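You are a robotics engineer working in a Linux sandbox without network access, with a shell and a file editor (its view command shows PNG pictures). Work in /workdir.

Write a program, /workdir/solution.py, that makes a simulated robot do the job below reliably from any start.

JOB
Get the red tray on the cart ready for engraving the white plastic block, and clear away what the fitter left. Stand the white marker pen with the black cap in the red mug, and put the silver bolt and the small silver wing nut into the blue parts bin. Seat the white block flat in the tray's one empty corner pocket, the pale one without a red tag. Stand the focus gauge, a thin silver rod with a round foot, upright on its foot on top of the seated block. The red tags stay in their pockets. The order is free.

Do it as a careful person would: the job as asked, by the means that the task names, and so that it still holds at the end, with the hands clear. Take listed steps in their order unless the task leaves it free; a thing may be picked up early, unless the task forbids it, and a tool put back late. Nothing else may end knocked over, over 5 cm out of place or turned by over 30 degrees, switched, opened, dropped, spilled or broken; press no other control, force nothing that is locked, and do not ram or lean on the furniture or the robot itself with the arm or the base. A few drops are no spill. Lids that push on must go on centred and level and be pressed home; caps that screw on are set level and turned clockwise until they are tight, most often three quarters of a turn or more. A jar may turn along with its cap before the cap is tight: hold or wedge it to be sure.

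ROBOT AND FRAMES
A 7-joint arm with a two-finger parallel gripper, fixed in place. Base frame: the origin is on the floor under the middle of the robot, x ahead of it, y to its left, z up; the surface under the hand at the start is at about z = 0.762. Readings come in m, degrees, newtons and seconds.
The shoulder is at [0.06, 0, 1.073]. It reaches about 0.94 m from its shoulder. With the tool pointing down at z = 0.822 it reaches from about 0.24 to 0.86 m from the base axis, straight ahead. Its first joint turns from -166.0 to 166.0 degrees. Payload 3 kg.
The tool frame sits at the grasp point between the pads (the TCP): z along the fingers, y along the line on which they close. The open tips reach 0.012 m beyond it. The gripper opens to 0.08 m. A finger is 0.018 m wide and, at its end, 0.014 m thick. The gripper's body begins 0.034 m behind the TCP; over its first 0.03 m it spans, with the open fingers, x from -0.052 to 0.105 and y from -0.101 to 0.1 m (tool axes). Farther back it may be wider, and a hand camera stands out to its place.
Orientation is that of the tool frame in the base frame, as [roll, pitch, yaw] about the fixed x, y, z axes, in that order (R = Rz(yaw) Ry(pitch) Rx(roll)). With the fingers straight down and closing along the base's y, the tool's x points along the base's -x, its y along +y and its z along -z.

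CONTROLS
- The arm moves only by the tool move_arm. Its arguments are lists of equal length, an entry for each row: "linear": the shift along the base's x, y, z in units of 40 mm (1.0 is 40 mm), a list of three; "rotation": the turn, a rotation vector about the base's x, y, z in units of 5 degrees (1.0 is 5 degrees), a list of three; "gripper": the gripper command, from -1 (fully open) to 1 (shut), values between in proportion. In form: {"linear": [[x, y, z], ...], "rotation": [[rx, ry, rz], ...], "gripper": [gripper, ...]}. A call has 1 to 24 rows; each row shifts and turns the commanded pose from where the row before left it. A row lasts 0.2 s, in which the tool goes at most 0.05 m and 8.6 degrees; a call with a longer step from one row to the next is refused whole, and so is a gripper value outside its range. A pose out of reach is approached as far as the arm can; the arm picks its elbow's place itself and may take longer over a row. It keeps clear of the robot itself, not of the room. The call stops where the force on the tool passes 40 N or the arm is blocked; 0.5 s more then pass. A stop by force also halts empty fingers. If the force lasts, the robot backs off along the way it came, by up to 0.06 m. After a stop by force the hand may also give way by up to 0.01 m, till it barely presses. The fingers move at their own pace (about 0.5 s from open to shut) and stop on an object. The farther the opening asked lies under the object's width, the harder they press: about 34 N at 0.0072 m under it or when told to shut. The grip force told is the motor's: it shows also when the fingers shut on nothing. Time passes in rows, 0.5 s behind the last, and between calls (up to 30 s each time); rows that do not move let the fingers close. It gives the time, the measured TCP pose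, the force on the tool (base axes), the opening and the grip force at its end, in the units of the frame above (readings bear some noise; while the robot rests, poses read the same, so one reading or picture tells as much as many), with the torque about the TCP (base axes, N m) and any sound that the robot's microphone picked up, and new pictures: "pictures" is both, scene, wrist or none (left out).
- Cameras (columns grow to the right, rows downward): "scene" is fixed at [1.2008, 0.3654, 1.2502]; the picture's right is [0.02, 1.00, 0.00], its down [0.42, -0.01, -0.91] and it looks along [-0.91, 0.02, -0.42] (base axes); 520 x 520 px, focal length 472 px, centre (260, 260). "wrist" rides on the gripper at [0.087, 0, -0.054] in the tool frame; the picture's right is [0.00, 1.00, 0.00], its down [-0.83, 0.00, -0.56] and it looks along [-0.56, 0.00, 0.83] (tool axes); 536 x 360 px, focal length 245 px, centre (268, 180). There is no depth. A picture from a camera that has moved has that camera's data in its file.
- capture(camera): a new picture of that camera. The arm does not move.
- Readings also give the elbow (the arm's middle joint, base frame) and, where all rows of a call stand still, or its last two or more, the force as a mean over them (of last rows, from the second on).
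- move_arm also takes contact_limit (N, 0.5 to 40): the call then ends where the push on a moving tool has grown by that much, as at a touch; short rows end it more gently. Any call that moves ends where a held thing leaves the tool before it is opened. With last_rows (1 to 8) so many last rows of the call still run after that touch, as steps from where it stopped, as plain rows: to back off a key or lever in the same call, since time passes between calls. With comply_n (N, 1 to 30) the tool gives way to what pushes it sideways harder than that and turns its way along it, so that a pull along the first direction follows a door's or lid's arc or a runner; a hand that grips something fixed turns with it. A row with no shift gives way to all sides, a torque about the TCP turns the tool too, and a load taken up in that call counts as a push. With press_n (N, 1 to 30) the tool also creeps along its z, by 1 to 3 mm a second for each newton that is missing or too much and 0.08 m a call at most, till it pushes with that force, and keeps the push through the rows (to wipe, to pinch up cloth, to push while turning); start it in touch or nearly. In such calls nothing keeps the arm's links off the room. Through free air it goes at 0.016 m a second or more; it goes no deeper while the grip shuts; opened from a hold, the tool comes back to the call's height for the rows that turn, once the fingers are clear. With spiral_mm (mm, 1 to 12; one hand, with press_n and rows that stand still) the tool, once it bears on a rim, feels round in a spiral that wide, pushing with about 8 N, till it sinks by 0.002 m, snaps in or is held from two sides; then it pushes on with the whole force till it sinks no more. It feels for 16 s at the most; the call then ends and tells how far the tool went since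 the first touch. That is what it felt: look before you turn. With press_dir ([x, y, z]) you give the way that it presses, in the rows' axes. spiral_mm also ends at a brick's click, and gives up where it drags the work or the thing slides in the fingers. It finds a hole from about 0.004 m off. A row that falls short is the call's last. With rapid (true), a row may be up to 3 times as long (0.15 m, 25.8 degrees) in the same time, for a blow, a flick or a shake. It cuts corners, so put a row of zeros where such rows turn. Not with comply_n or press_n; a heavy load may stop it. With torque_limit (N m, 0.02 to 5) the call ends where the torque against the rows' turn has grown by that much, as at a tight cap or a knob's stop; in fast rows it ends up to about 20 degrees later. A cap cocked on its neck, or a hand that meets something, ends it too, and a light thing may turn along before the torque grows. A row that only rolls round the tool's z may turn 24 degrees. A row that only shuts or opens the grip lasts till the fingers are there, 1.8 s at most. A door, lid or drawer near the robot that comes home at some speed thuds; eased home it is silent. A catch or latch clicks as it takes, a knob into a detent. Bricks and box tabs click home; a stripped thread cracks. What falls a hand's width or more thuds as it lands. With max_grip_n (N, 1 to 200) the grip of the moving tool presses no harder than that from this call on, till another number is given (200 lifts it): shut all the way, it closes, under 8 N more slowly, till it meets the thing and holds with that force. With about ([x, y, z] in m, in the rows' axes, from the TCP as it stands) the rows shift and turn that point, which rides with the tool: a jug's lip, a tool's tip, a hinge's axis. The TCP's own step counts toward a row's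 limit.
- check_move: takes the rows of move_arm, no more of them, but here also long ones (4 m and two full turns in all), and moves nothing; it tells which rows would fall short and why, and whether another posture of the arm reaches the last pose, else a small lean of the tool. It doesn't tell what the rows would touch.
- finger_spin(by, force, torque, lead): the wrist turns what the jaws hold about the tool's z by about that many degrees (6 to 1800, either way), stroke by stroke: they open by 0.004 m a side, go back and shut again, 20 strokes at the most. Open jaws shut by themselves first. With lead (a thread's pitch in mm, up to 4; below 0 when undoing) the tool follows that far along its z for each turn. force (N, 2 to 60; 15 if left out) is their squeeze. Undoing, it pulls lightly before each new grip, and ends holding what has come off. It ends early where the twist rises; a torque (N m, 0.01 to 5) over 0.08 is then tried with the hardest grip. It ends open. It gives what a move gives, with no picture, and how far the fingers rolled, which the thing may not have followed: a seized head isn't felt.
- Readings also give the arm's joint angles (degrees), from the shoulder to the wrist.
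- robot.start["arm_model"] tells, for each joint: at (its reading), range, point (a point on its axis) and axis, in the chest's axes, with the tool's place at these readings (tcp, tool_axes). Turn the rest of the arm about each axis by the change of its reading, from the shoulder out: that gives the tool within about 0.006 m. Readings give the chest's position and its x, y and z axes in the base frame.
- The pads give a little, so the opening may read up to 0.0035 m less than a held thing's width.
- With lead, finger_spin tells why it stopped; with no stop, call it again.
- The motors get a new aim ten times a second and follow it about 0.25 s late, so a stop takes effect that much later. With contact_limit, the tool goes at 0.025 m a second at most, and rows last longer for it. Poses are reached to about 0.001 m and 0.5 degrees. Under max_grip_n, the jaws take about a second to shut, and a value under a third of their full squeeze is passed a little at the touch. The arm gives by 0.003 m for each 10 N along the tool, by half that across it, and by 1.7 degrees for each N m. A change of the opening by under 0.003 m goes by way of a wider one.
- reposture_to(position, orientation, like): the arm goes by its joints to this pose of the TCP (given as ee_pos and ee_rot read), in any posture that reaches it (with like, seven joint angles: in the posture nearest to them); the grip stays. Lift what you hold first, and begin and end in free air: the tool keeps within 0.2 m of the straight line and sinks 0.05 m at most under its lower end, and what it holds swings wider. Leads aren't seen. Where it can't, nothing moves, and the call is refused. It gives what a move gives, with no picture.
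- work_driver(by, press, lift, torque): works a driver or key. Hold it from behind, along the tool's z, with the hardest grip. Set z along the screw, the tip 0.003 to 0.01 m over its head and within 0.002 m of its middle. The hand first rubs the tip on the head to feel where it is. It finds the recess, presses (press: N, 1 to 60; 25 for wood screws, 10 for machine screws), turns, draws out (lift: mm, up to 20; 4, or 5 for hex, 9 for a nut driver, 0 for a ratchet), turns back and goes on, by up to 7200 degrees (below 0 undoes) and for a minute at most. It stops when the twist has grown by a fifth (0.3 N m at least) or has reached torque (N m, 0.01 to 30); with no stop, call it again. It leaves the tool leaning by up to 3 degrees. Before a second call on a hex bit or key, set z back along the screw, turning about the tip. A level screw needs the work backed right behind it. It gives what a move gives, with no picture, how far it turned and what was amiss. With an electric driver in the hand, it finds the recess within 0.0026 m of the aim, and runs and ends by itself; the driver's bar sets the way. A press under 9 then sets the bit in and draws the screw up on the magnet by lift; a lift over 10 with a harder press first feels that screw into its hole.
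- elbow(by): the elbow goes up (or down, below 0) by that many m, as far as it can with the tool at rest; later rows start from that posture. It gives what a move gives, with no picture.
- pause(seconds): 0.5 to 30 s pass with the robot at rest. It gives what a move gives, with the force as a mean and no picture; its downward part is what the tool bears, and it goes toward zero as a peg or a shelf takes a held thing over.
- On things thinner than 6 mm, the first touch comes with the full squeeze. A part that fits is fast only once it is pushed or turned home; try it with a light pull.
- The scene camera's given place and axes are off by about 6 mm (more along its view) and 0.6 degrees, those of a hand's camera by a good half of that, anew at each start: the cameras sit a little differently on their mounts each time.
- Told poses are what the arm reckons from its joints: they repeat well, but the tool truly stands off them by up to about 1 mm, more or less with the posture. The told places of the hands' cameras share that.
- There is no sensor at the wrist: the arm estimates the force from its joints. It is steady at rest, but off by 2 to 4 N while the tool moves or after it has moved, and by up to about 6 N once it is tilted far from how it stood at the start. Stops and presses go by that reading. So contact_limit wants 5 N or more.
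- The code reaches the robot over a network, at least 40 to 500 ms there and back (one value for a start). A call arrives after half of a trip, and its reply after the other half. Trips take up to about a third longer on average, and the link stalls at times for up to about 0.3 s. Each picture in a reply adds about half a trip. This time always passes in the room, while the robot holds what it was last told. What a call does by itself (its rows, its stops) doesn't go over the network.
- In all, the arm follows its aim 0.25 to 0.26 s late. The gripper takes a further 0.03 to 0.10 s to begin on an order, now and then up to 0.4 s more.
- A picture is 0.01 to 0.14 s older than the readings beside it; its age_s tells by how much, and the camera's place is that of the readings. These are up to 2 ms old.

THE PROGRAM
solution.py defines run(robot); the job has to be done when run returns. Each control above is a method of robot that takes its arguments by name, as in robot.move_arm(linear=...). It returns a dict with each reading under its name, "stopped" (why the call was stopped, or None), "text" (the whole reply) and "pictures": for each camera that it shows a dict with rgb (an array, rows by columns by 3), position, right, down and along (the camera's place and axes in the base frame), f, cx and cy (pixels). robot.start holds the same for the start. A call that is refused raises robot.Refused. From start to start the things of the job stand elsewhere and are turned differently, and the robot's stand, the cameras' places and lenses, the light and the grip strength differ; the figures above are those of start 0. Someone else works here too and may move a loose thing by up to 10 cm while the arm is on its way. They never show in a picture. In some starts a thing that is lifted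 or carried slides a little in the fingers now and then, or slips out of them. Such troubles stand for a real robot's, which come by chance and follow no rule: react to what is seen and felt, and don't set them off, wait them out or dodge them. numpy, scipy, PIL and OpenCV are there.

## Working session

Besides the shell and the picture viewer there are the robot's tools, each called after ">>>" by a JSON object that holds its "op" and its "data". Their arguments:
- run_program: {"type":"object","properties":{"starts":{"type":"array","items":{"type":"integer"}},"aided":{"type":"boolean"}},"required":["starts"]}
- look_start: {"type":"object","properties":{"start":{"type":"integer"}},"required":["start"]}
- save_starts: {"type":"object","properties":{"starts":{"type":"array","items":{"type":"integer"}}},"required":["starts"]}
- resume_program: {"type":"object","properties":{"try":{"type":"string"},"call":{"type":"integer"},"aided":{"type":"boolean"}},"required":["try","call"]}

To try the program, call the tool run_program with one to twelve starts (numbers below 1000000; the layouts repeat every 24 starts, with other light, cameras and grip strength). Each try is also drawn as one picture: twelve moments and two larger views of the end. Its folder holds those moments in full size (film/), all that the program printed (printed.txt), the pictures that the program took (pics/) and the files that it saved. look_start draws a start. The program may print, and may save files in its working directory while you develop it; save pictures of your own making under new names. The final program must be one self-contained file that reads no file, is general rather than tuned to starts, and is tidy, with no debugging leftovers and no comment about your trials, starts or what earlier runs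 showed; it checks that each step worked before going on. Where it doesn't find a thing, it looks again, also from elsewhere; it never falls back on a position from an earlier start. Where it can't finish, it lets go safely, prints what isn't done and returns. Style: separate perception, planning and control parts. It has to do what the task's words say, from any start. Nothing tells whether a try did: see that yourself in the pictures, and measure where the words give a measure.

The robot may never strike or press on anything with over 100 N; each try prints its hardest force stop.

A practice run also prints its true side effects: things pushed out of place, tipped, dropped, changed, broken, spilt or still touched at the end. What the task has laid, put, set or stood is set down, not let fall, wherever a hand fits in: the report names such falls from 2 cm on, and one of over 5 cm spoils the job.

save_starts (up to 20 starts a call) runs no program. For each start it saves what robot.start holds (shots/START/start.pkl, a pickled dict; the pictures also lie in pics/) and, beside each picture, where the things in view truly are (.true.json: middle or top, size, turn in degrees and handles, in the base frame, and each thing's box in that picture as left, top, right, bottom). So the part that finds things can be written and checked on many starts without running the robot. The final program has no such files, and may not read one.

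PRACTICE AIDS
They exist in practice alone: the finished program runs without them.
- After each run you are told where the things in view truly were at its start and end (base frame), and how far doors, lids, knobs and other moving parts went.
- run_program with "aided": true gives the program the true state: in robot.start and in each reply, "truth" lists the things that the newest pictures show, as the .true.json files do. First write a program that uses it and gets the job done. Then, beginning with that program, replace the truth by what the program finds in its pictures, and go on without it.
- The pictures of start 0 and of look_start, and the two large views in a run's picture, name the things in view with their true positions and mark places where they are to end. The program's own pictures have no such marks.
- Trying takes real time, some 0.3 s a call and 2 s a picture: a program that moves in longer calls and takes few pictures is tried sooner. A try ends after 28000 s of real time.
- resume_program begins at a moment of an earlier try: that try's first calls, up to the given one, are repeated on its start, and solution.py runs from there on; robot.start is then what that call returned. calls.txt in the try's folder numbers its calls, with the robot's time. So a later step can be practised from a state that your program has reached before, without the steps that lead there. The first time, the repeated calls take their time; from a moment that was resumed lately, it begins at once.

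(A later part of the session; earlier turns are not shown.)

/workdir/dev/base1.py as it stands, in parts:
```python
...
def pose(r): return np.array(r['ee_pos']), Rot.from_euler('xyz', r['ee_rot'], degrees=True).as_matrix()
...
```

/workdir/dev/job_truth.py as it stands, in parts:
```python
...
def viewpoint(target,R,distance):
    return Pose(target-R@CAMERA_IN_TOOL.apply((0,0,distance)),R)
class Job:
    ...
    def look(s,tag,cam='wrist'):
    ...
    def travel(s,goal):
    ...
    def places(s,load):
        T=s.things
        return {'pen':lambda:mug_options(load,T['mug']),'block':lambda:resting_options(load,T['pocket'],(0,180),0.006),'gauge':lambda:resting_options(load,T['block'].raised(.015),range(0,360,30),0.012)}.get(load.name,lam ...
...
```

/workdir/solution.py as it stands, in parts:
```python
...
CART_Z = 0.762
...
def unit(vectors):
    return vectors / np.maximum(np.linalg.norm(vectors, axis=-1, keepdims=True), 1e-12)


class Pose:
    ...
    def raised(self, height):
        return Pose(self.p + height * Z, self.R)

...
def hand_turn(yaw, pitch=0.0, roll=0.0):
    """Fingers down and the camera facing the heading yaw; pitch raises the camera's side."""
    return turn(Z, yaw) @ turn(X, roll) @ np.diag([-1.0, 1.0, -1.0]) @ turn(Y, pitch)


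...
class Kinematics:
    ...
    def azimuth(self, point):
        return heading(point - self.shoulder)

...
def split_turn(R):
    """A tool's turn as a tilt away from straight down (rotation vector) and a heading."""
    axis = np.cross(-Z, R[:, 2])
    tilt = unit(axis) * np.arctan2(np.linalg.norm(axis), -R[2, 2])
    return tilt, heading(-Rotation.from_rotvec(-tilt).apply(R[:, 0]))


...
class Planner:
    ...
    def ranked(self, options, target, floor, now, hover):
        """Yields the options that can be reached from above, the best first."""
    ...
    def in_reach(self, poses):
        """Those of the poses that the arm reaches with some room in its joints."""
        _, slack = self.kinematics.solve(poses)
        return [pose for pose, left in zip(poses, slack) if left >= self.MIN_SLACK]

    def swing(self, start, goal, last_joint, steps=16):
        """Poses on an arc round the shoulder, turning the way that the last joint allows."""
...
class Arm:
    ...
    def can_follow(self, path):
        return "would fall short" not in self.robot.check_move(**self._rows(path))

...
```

```bash
cd /workdir && cat dev/src/3_control.py dev/job_truth.py
```

```text
# ======================================================================================
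# Control
# ======================================================================================

class Lost(Trouble):
    """The thing in the hand has slipped out."""


class Arm:
    """Moves the tool and the fingers, and keeps the newest readings."""

    SHIFT_UNIT, TURN_UNIT, MAX_ROWS = 0.04, 5.0, 24
    FAST, CARRY, SLOW = 0.04, 0.03, 0.01
    TURN_STEP = 7.5
    TOUCH_FORCE = 6.0

    def __init__(self, robot):
        self.robot = robot
        self.command = -1.0
        self.load = None
        self._read(robot.start)

    def _read(self, reply):
        self.pose = Pose(reply["ee_pos"], Rotation.from_euler("xyz", reply["ee_rot"], degrees=True).as_matrix())
        self.joints = np.array(reply["joint angles"])
        self.opening = reply["opening"]
        if self.load and self.opening < self.load.width / 2:
            name, self.load = self.load.name, None
            raise Lost(f"the {name} slipped out of the fingers")
        return reply

    def _rows(self, poses):
        steps = list(zip([self.pose] + poses, poses))
        return dict(
            linear=[((b.p - a.p) / self.SHIFT_UNIT).tolist() for a, b in steps],
            rotation=[(Rotation.from_matrix(b.R @ a.R.T).as_rotvec(degrees=True) / self.TURN_UNIT).tolist()
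                      for a, b in steps],
            gripper=[self.command] * len(steps))

    def _paced(self, path, step):
        """One pose a row along the path, easing in and out."""
        path = [self.pose] + path
        marks = np.cumsum([0] + [max(a.distance(b) / step, a.angle(b) / self.TURN_STEP, 1e-6)
                                 for a, b in zip(path, path[1:])])
        strides = np.array([0.5] + [1.0] * int(marks[-1]) + [0.5])
        poses = []
        for at in np.interp(np.cumsum(strides) / strides.sum() * marks[-1], marks, range(len(path))):
            i = min(int(at), len(path) - 2)
            a, b = path[i:i + 2]
            twist = Rotation.from_matrix(b.R @ a.R.T).as_rotvec() * (at - i)
            poses.append(Pose(a.p + (b.p - a.p) * (at - i), Rotation.from_rotvec(twist).as_matrix() @ a.R))
        return poses

    def can_follow(self, path):
        return "would fall short" not in self.robot.check_move(**self._rows(path))

    def follow(self, path, step=FAST, feel=False):
        """Goes along the poses. With feel it stops at a touch, and tells whether it did."""
        poses = self._paced(path, min(step, self.CARRY) if self.load else step)
        limit = dict(contact_limit=self.TOUCH_FORCE) if feel else {}
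        for first in range(0, len(poses), self.MAX_ROWS):
            part = poses[first:first + self.MAX_ROWS]
            reply = self._read(self.robot.move_arm(**self._rows(part), **limit))
            if reply["stopped"] and feel:
                return True
            if reply["stopped"] or self.pose.distance(part[-1]) > 0.008 or self.pose.angle(part[-1]) > 4:
                raise Trouble(f"the arm did not get there ({reply['stopped'] or 'out of reach'})")
        return False

    def reposture(self, pose, joints):
        """Goes by the joints, where no straight way leads to the pose."""
        try:
            self._read(self.robot.reposture_to(
                position=pose.p.tolist(), like=np.asarray(joints).tolist(),
                orientation=Rotation.from_matrix(pose.R).as_euler("xyz", degrees=True).tolist()))
        except self.robot.Refused as refusal:
            raise Trouble(f"the arm cannot get there ({refusal})") from None

    def raise_elbow(self):
        """The elbow drifts sideways as the arm travels; the plans reckon with it up."""
        if abs(self.joints[2]) > 15:
            self._read(self.robot.elbow(by=0.2))

    def set_opening(self, opening):
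        self.load = None
        self.command = float(np.clip(1 - 2 * opening / MAX_OPENING, -1, 1))
        self._read(self.robot.move_arm(**self._rows([self.pose])))

    def picture(self, camera):
        """A picture, taken once the arm has come to rest."""
        self._read(self.robot.pause(seconds=0.5))
        return self.robot.capture(camera=camera)["pictures"][camera]

import pickle
NAMES={'marker pen':'pen','red mug':'mug','bolt':'bolt','parts bin':'bin','wing nut':'nut','white plastic block':'block','focus gauge':'gauge','red tray corner pocket':'pocket'}
def truth_things(lst):
    T={}
    for x in lst:
        n=NAMES.get(x['name'])
        if n is None: continue
        if n=='pocket': T[n]=Pose(x['top'],turn(Z,x['yaw'])); continue
        P=Pose((*x['centre'][:2],x['foot_top_z'][0]),turn(Z,x['yaw']))
        if n in('bolt','nut','pen','gauge') and x['tilt']>3: P.p[2]=0.769 if x['centre'][2]>0.7745 else 0.762
        if n=='mug': P=P@Pose((-0.0195,0,0))
        T[n]=P
    return T
CAMERA_IN_TOOL=Pose((0.087,0,-0.054),np.column_stack([[0,1,0],[-0.826,0,-0.5635],[-0.5635,0,0.826]]))
def viewpoint(target,R,distance):
    return Pose(target-R@CAMERA_IN_TOOL.apply((0,0,distance)),R)
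class Job:
    def __init__(s,robot):
        s.robot=robot; s.arm=Arm(robot); s.kin=Kinematics(robot.start); s.things=truth_things(robot.start['truth']); s.plan=Planner(s.kin,s.things); s.log=[]
        for c in('scene','wrist'): s.record('start',c,robot.start['pictures'][c],robot.start['truth'])
        s.done=set()
    def record(s,tag,cam,pic,truth):
        l=s.arm.load
        s.log.append(dict(tag=tag,camera=cam,picture=pic,truth=truth,tool=(s.arm.pose.p,s.arm.pose.R),opening=s.arm.opening,load=l and (l.name,l.in_tool.p,l.in_tool.R,l.width)))
    def look(s,tag,cam='wrist'):
        r0=s.arm._read(s.robot.pause(seconds=0.5)); r=s.robot.capture(camera=cam)
        s.record(tag,cam,r['pictures'][cam],r['truth'])
        for n,P in truth_things(r['truth']).items():
            raw=[x for x in r['truth'] if NAMES.get(x['name'])==n][0]
            if s.arm.load and n==s.arm.load.name:
                e=(s.arm.pose@s.arm.load.in_tool); mid=e.apply((0,0,{'pen':.009,'bolt':.0085,'nut':.0095,'block':.0075,'gauge':.036}[n]))
                
                if np.linalg.norm(np.array(raw['centre'])-mid)>0.003 or abs(raw['tilt']-np.degrees(np.arccos(min(1,e.R[2,2]))))>3: print('   inhand',tag,np.round((np.array(raw['centre'])-mid)@s.arm.pose.R*1000),raw['tilt'],round(np.degrees(np.arccos(min(1,e.R[2,2])))),s.arm.opening)
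                continue
            if n in s.done: continue
            if n in s.things and P.distance(s.things[n])>0.004: print('   MOVED',n,tag,r0['clock'],s.things[n].p.round(3),round(heading(s.things[n].R[:,0])),raw['centre'],raw['yaw'],raw['tilt'],raw['size'])
            s.things[n]=P
    def travel(s,goal):
        a=s.arm; path=s.plan.route(a.pose,goal,a.joints[6],a.opening,a.load)
        if a.can_follow(path): a.follow(path)
        else:
            print('   REPOSTURE',s.robot.check_move(**a._rows(path))['text'],a.joints)
            z=max(p.p[2] for p in path)+0.06
            a.follow([a.pose.raised(z-a.pose.p[2])]); g=goal.raised(z-goal.p[2]); a.reposture(g,np.degrees(s.kin.solve([g])[0][0])); a.follow([goal])
        j=a.joints; a.raise_elbow()
        if abs(j[2])>15 and abs(a.joints[2])>10: print('   elbow',j,a.joints)
    def survey(s):
        tray=s.things['pocket']@Pose((-0.124,0.094,0)); az=s.kin.azimuth(tray.p)
        side=1 if s.kin.azimuth(s.arm.pose.p)>az else -1
        for d in(42,0,-42):
            s.travel(viewpoint(s.kin.point_at(az+side*d,0.5,CART_Z),hand_turn(az+side*d,25),0.43)); s.look('survey')
        aim=(tray.p+s.things['pocket'].p)/2
        for d in(-80,0,85,170):
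            c=[viewpoint(aim-b*unit(aim*[1,1,0]),hand_turn(az+d,p),0.28) for b in(0,.04,.08) for p in(0,15,-10)]
            s.travel(s.plan.in_reach(c)[0]); s.look('calib')
    def places(s,load):
        T=s.things
        return {'pen':lambda:mug_options(load,T['mug']),'block':lambda:resting_options(load,T['pocket'],(0,180),0.006),'gauge':lambda:resting_options(load,T['block'].raised(.015),range(0,360,30),0.012)}.get(load.name,lambda:bin_options(load,T['bin']))()
    def choose(s,n):
        T=s.things; th=T[n]
        for g in s.plan.ranked(grasp_options(n,th,th.p[2]),n,th.p[2],s.arm.pose,0.12):
            load=Load(n,Pose(g.tool.p,turn(Z,-g.skew)@g.tool.R).inverse()@th,g.width)
            T.pop(n); p=next(s.plan.ranked(s.places(load),n,0.769,g.tool,0.15),None); T[n]=th
            if p: return g,load
        raise Trouble('no grasp '+n)
    def pick(s,n):
        a=s.arm
        for k in range(5):
            g,load=s.choose(n); before=s.things[n]
            a.set_opening(g.opening)
            s.travel(g.tool.raised(0.14)); s.look('high '+n)
            if s.things[n].distance(before)>0.004: continue
            a.follow([g.tool.raised(0.05)]); s.look('low '+n)
            if s.things[n].distance(before)>0.004: continue
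            a.follow([g.tool.raised(0.03)]); t=a.follow([g.tool],a.SLOW,feel=True)
            a.set_opening(0); print(n,'grip',a.opening,t or '',end='; ')
            if abs(a.opening-g.width)<0.006:
                load.in_tool=a.pose.inverse()@g.tool@load.in_tool; load.width=a.opening; a.load=load; s.things.pop(n)
                a.follow([a.pose.raised(0.05)],0.02); s.look('lifted '+n); return
            a.set_opening(g.opening); a.follow([a.pose.raised(0.1)]); s.look('missed')
        raise Trouble('no pick')
    def place(s,n):
        a=s.arm; tgt={'pen':'mug','block':'pocket','gauge':'block'}.get(n,'bin'); hov={'mug':0.125,'bin':0.17,'pocket':0.06,'block':0.05}[tgt]
        for k in range(4):
            p=next(s.plan.ranked(s.places(a.load),n,0.769,a.pose,hov),None); before=s.things[tgt]
            if p is None: raise Trouble('no place')
            h=p.tool.raised(hov)
            if n=='pen': h=Pose(h.p-0.06*unit(h.R[:,2]*[1,1,0]),h.R)
            s.travel(h); s.look('over '+n)
            if s.things[tgt].distance(before)<0.004: break
        a.follow([p.tool.raised(hov),p.tool.raised(0.02 if tgt!='bin' else 0.05)],0.02); s.look('near '+n)
        t=a.follow([p.tool.raised(-0.004 if tgt!='bin' else 0)],0.004 if tgt!='bin' else a.SLOW,feel=True)
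        print('placed',t,(a.pose.p-p.tool.p).round(4)[2]); load=a.load
        s.done.add(n); 
        if tgt in('pocket','block'): s.things[n]=p.tool@load.in_tool; s.done.discard(n)
        a.set_opening(p.opening); a.follow([a.pose.raised(0.03),a.pose.raised(hov+.02)],0.02); s.look('after '+n)
    def run(s):
        s.survey()
        for n in('bolt','nut','pen','block','gauge'):
            for k in range(3):
                try:
                    s.pick(n); s.place(n); break
                except Lost as e:
                    print('   LOST',e,s.arm.pose.p,s.log[-1]['tag']); s.arm.set_opening(0.06); s.look('lost','scene'); s.look('lost')
                    if n not in s.things: break
        s.look('end','scene')
def run(robot):
    j=Job(robot)
    try: j.run()
    except Trouble as e: print('TROUBLE',e)
    finally: pickle.dump(j.log,open('log.pkl','wb'))
```

```bash
cd /workdir && cat dev/m.py dev/lg.py dev/meas.py; python dev/lg.py runs/007_start1 | head -60; cat shots/0/pics/000_scene.true.json | head -60
```

```text
import sys, numpy as np, cv2
def mont(ims, cols, path, labels=None):
    h=max(i.shape[0] for i in ims); w=max(i.shape[1] for i in ims)
    rows=(len(ims)+cols-1)//cols
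    out=np.zeros((rows*h,cols*w,3),np.uint8)
    for k,i in enumerate(ims):
        if i.ndim==2: i=np.dstack([i]*3)
        i=np.ascontiguousarray(i.astype(np.uint8))
        if labels: cv2.putText(i,str(labels[k]),(3,14),0,0.5,(255,255,0),1)
        out[k//cols*h:k//cols*h+i.shape[0],k%cols*w:k%cols*w+i.shape[1]]=i
    cv2.imwrite(path,out[...,::-1])
if __name__=='__main__':
    fs=sys.argv[3:]
    mont([cv2.imread(f)[...,::-1] for f in fs],int(sys.argv[2]),sys.argv[1],[f.split('/')[-1] for f in fs])
import pickle,sys
sys.path.insert(0,'dev')
from m import mont
import numpy as np
L=pickle.load(open(sys.argv[1]+'/log.pkl','rb'))
if len(sys.argv)==2:
    for i,e in enumerate(L): print(i,e['tag'],e['camera'][0],end=' | ')
else:
    ids=[int(a) for a in sys.argv[2:]]
    mont([L[i]['picture']['rgb'][-360:] if L[i]['camera']=='scene' else L[i]['picture']['rgb'] for i in ids],3,'dev/a.png',[f"{i} {L[i]['tag']}" for i in ids])
import cv2, numpy as np, sys, pickle
sys.path.insert(0,'dev')
from m import mont
from scipy.spatial.transform import Rotation as Rot
from scipy.optimize import least_squares
from scipy.ndimage import map_coordinates
L=pickle.load(open('runs/005_start0/log.pkl','rb'))
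W=[r['pictures']['wrist'] for r in L]
def cam(p,c):
    R=Rot.from_matrix(np.column_stack([p['right'],p['down'],p['along']])).as_matrix()
    return p['position']+R@c[:3], R@Rot.from_rotvec(c[3:6]).as_matrix()
def proj(p,X,c):
    t,R=cam(p,c); d=(np.array(X)-t)@R
    return d[...,:2]/d[...,2:]*p['f']+[p['cx']-.5,p['cy']-.5]
def rect(cx,cy,a,b,n,sgn):
    P=[];N=[]
    for s in(-1,1):
        for t in np.linspace(-.85,.85,n):
            P+=[[cx+t*a/2,cy+s*b/2,0],[cx+s*a/2,cy+t*b/2,0]];N+=[[0,s*sgn,0],[s*sgn,0,0]]
    return np.array(P),np.array(N,float)
def model(x):
    P1,N1=rect(0,0,x[10],x[11],30,1);P2,N2=rect(x[12],x[13],x[14],x[15],12,-1)
    R=Rot.from_euler('z',x[9]).as_matrix()
    return np.vstack([P1,P2])@R.T+x[6:9],np.vstack([N1,N2])@R.T
x=np.array([0,0,0,0,0,0,.509,.597,.769,np.radians(-41.6),.345,.257,.124,-.0935,.077,.049]);x0=x.copy()
sig=np.array([.003]*3+[.006]*3+[1,1,.0001,1]+[.01]*6)
for span in(8,4,2.5,2):
    obs=[]
    for i in range(9):
        p=W[i]; f=p['rgb'].astype(float); C=f[...,0]-(f[...,1]+f[...,2])/2
        P,N=model(x); uv=proj(p,P,x); T=np.cross(N,[0,0,1]); t=proj(p,P+T*1e-4,x)-uv; t/=np.linalg.norm(t,axis=1)[:,None]
        n=t[:,::-1]*[1,-1]; n*=np.sign(((proj(p,P+N*1e-4,x)-uv)*n).sum(1))[:,None]
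        s=np.arange(-span,span+.01,.1); q=uv[:,None]+s[None,:,None]*n[:,None]
        from scipy.ndimage import gaussian_filter1d
        pr=map_coordinates(C,[q[...,1],q[...,0]],order=1,mode='nearest'); d=-gaussian_filter1d(pr,6,axis=1,order=1)*10
        k=d.argmax(1); ok=(d.max(1)>15)&(k>0)&(k<len(s)-1)&(uv[:,0]>10)&(uv[:,0]<525)&(uv[:,1]>10)&(uv[:,1]<250)
        obs.append((p,ok,uv+s[k][:,None]*n,n))
    def res(x):
        P,_=model(x)
        return np.concatenate([((proj(p,P,x)-u)*n).sum(1)[ok]/.5 for p,ok,u,n in obs]+[(x-x0)/sig])
    r=least_squares(res,x,loss='soft_l1',x_scale=1e-3); x=r.x
    print(span,len(r.fun),np.median(abs(r.fun))*.5,np.round(x[:3]*1e3,2),np.round(np.degrees(x[3:6]),2),np.round(x[6:9],4),np.degrees(x[9]).round(2),np.round(x[10:],4))
print([(ok.sum(),np.median(abs(((proj(p,model(x)[0],x)-u)*n).sum(1)[ok])).round(2)) for p,ok,u,n in obs if ok.any()])
np.save('dev/cal0.npy',x)
print('per-view free pose, with k1')
def projk(p,X,c,k):
    t,R=cam(p,c); d=(np.array(X)-t)@R; q=d[...,:2]/d[...,2:]
    q=q*(1+k[0]*(q**2).sum(-1,keepdims=True))*(1+k[1])
    return q*p['f']+[p['cx']-.5,p['cy']-.5]
for usek in(0,1):
    def res2(y):
        P,_=model(x); out=[]
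        for j,(p,ok,u,n) in enumerate(obs):
            out.append(((projk(p,P,x[:6]+y[2+6*j:8+6*j],y[:2]*usek)-u)*n).sum(1)[ok]/.3)
        return np.concatenate(out+[y[2:]/np.tile([.003]*3+[.01]*3,len(obs)),y[:2]/[1,.05]])
    r=least_squares(res2,np.zeros(2+6*len(obs)),loss='soft_l1',x_scale=1e-3)
    print(r.x[:2],np.median(abs(r.fun[:-60]))*.3)
    print(np.round(r.x[2:].reshape(-1,6)*([1000]*3+[57.3]*3),2))
0 start s | 1 start w | 2 survey w | 3 survey w | 4 survey w | 5 calib w | 6 calib w | 7 calib w | 8 calib w | 9 high bolt w | 10 low bolt w | 11 lifted bolt w | 12 over bolt w | 13 near bolt w | 14 after bolt w | 15 high nut w | 16 low nut w | 17 lifted nut w | 18 over nut w | 19 near nut w | 20 after nut w | 21 high pen w | 22 low pen w | 23 lifted pen w | 24 over pen w | 25 near pen w | 26 after pen w | 27 high block w | 28 low block w | 29 lifted block w | 30 over block w | 31 near block w | 32 after block w | 33 high gauge w | 34 low gauge w | 35 lifted gauge w | 36 over gauge w | 37 near gauge w | 38 after gauge w | 39 end s | {"time_s": 0.0, "things": [{"name": "marker pen", "centre": [0.367, 0.562, 0.778], "size": [0.135, 0.02, 0.018], "yaw": -45.0, "tilt": 0, "foot_top_z": [0.769, 0.787], "box": [327, 274, 371, 304]}, {"name": "red mug", "centre": [0.016, 0.56, 0.811], "size": [0.115, 0.076, 0.097], "yaw": 24.0, "tilt": 0, "foot_top_z": [0.762, 0.859], "handles": [[0.063, 0.58, 0.817]], "box": [306, 189, 337, 232]}, {"name": "bolt", "centre": [0.621, 0.566, 0.778], "size": [0.058, 0.02, 0.017], "yaw": -45.0, "tilt": 0, "foot_top_z": [0.769, 0.787], "box": [371, 355, 398, 382]}, {"name": "parts bin", "centre": [0.446, 0.1, 0.824], "size": [0.15, 0.235, 0.125], "yaw": 33.0, "tilt": 0, "foot_top_z": [0.762, 0.887], "handles": [[0.509, 0.004, 0.827]], "box":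 [22, 232, 183, 359]}, {"name": "wing nut", "centre": [0.486, 0.705, 0.779], "size": [0.038, 0.012, 0.019], "yaw": -45.0, "tilt": 0, "foot_top_z": [0.769, 0.788], "box": [435, 311, 446, 326]}, {"name": "white plastic block", "centre": [0.361, 0.298, 0.769], "size": [0.072, 0.044, 0.015], "yaw": 43.0, "tilt": 0, "foot_top_z": [0.762, 0.777], "box": [200, 280, 239, 305]}, {"name": "red tray corner pocket", "top": [0.54, 0.445, 0.766], "size": [0.077, 0.049], "yaw": -42.0}, {"name": "focus gauge", "centre": [0.213, 0.308, 0.798], "size": [0.026, 0.026, 0.072], "yaw": -21.0, "tilt": 0, "foot_top_z": [0.762, 0.834], "box": [222, 233, 233, 265]}, {"name": "nut", "centre": [0.455, 0.17, 0.77], "size": [0.019, 0.016, 0.008], "yaw": 171.0, "tilt": 0, "foot_top_z": [0.766, 0.774]}, {"name": "nut", "centre": [0.431, 0.153, 0.77], "size": [0.019, 0.016, 0.008], "yaw": 132.0, "tilt": 0, "foot_top_z": [0.766, 0.774]}, {"name": "nut", "centre": [0.405, 0.135, 0.77], "size": [0.019, 0.016, 0.008], "yaw": 143.0, "tilt": 0, "foot_top_z": [0.766, 0.774]}, {"name": "nut", "centre": [0.421, 0.111, 0.77], "size": [0.019, 0.016, 0.008], "yaw": 138.0, "tilt": 0, "foot_top_z": [0.766, 0.774]}, {"name": "nut", "centre": [0.382, 0.118, 0.77], "size": [0.019, 0.016, 0.008], "yaw": 154.0, "tilt": 0, "foot_top_z": [0.766, 0.774]}, {"name": "red tag blank", "centre": [0.478, 0.499, 0.768], "size": [0.074, 0.046, 0.003], "yaw": -42.0, "tilt": 0, "foot_top_z": [0.766, 0.769], "box": [305, 310, 348, 337]}, {"name": "nut", "centre": [0.395, 0.092, 0.77], "size": [0.019, 0.016, 0.008], "yaw": 171.0, "tilt": 0, "foot_top_z": [0.766, 0.774]}, {"name": "red tag blank", "centre": [0.576, 0.486, 0.768], "size": [0.074, 0.046, 0.003], "yaw": -42.0, "tilt": 0, "foot_top_z": [0.766, 0.769], "box": [303, 341, 351,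 374]}]}
```

```bash
cd /workdir && python dev/lg.py runs/007_start1 1 2 3 4 5 6 7 8 9 10 11 12 && cp dev/a.png dev/b.png && python dev/lg.py runs/007_start1 15 16 17 21 22 23 24 25 26 27 28 29
```

```text
(no output)
```

View /workdir/dev/b.png

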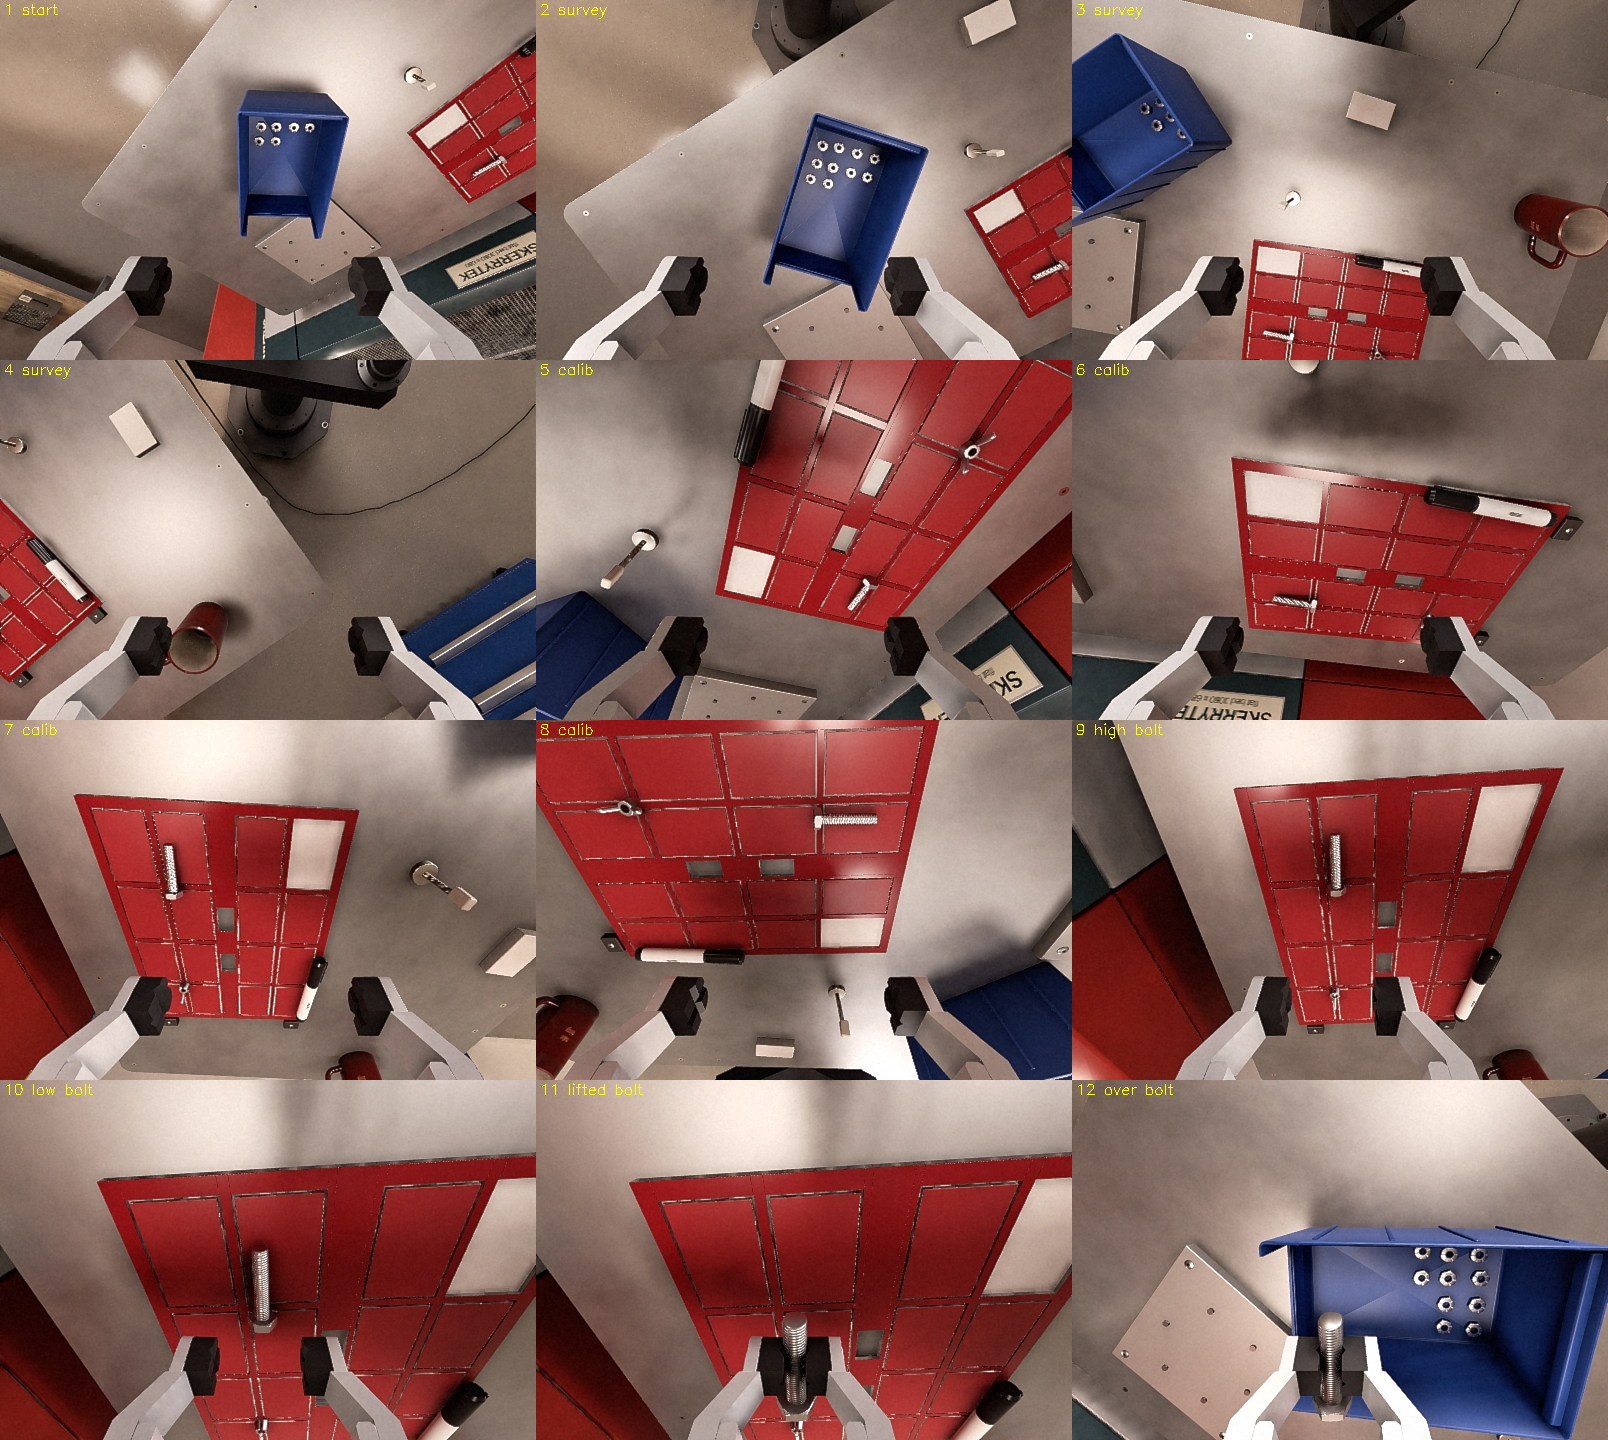

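View /workdir/dev/a.png

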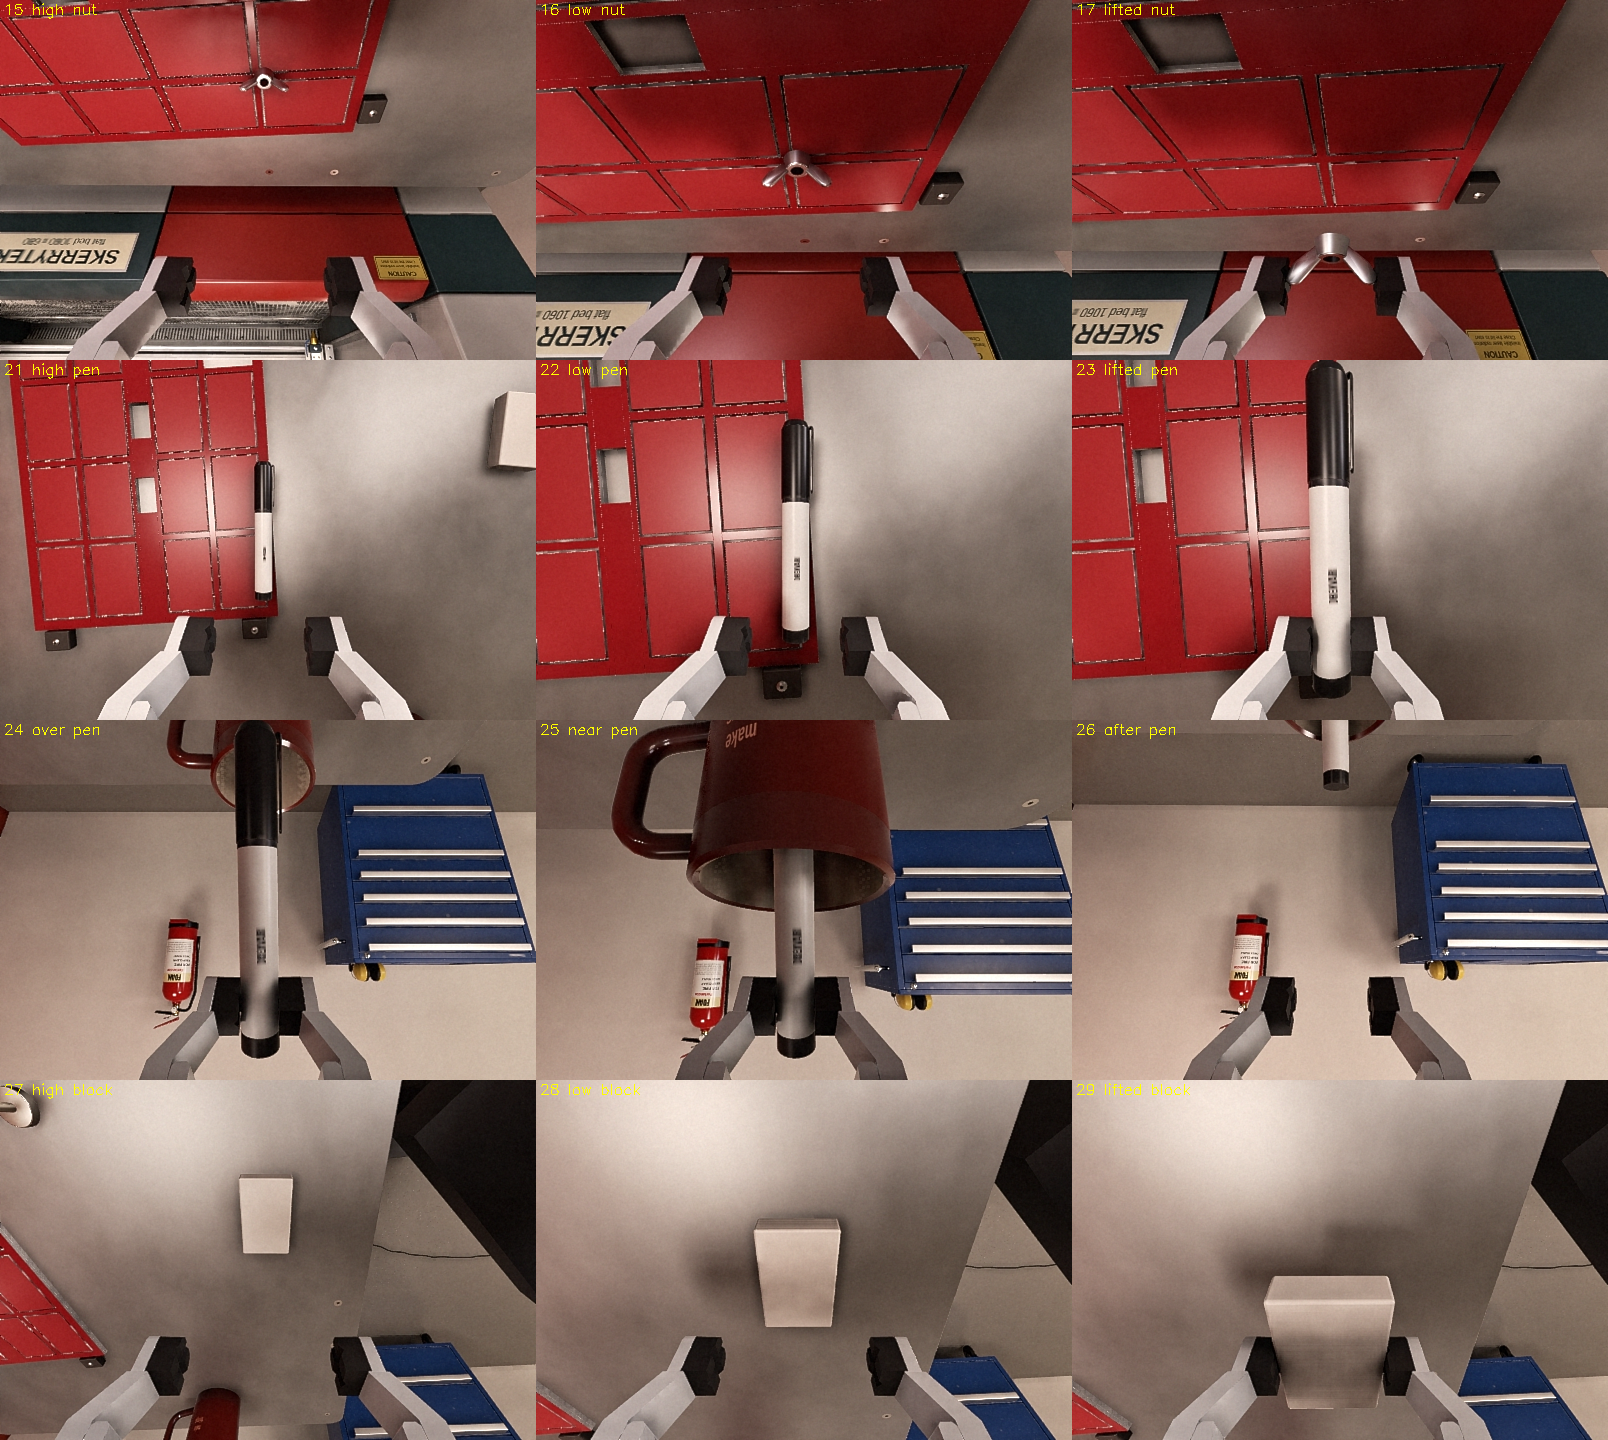

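```bash
cd /workdir && python - <<'E'
s=open('dev/job_truth.py').read()
s=s.replace("""            T.pop(n); p=next(s.plan.ranked(s.places(load),n,0.769,g.tool,0.15),None); T[n]=th
            if p: return g,load""","""            if not s.ok(g.tool): continue
            T.pop(n); p=next((p for p in s.plan.ranked(s.places(load),n,0.769,g.tool,0.15) if s.ok(p.tool)),None); T[n]=th
            if p: return g,load""")
s=s.replace("    def choose(s,n):","""    def ok(s,tool):
        a=s.arm; r=a.can_follow(s.plan.swing(a.pose,tool.raised(0.14),a.joints[6])+[tool])
        if not r: print('x',end='')
        return r
    def top(s,p,tag,dist=0.3):
        az=s.kin.azimuth(p); tw=split_turn(s.arm.pose.R)[1]
        c=[viewpoint(p-b*unit(p*[1,1,0]),hand_turn(y,pi),dist) for b in(0,.05,.1) for y in(tw,az,az+180) for pi in(25,15)]
        s.travel(s.plan.in_reach(c)[0]); s.look(tag)
    def choose(s,n):""")
s=s.replace("p=next(s.plan.ranked(s.places(a.load),n,0.769,a.pose,hov),None); before","p=next((p for p in s.plan.ranked(s.places(a.load),n,0.769,a.pose,hov) if s.ok(p.tool)),None); before")
s=s.replace("s.look('after '+n)","s.look('after '+n); s.top(s.things[tgt].p,'verify '+n,0.34 if tgt in('bin','mug') else 0.26)")
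s=s.replace("s.look('lost','scene'); s.look('lost')","s.look('lost'); s.top(s.arm.pose.p*[1,1,0]+[0,0,CART_Z],'lost top',0.36)")
s=s.replace("print('   LOST',e,s.arm.pose.p,s.log[-1]['tag'])","print('   LOST',n,s.arm.pose.p.round(2),s.log[-1]['tag'])")
s=s.replace("for k in range(3):\n                try","for k in range(4):\n                try")
s=s.replace("print(n,'grip',a.opening,t or '',end='; ')","print(n,a.opening,t or '',end='; ')").replace("print('placed',t,(a.pose.p-p.tool.p).round(4)[2]);","")
s=s.replace("if abs(j[2])>15 and abs(a.joints[2])>10: print('   elbow',j,a.joints)","")
open('dev/job_truth.py','w').write(s)
E
cat dev/src/{0_head,2_plan,3_control}.py dev/job_truth.py > solution.py && python -c "import solution"; cat runs/007_start5/printed.txt | cut -c1-200 | head -40
```

```text
   elbow [ 44.8   5.2 -35.1 106.2   2.6  94.6  -2.4] [ 44.8   5.1 -35.1 106.2   2.5  94.6  -2.4]
   elbow [ 25.4  36.1  21.4  88.1 -14.5  58.8 -87.8] [ 25.4  36.   21.3  88.2 -14.5  58.8 -87.7]
   elbow [  28.8   54.5   33.2   60.9  -28.1   72.  -164. ] [  32.3   52.7   26.5   61.3  -22.2   70.7 -166.2]
bolt grip 0.0086 ; placed False 0.0001
nut grip 0.0364 ; placed False 0.0002
pen grip 0.0158 ;    LOST the pen slipped out of the fingers [0.3341 0.5951 0.8363] low pen
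pen grip 0.0158 ;    LOST the pen slipped out of the fingers [0.3242 0.5983 0.8352] low pen
pen grip 0.0158 ;    LOST the pen slipped out of the fingers [0.3176 0.6026 0.8357] low pen
block grip 0.0432 ;    LOST the block slipped out of the fingers [0.5401 0.4445 0.8447] lifted block
   elbow [ 25.5  28.9  19.7 102.7 -12.3  50.6 -87.3] [ 25.3  29.   19.8 102.6 -12.   50.6 -87.5]
block grip 0.0432 ;    elbow [ 25.9  37.2  18.4 102.5 -16.1  43.1 -86.2] [ 25.9  37.2  18.4 102.5 -16.1  43.  -86.2]
placed True -0.0001
   elbow [ 37.2   1.1  16.5 134.5  -0.9  44.5   4.8] [ 37.2   1.2  16.5 134.4  -0.9  44.6   4.6]
gauge grip 0.0076 ; placed True 0.0002Traceback (most recent call last):
  File "<string>", line 1, in <module>
    import solution
  File "/workdir/solution.py", line 613
    load=a.load
IndentationError: unexpected indent
```

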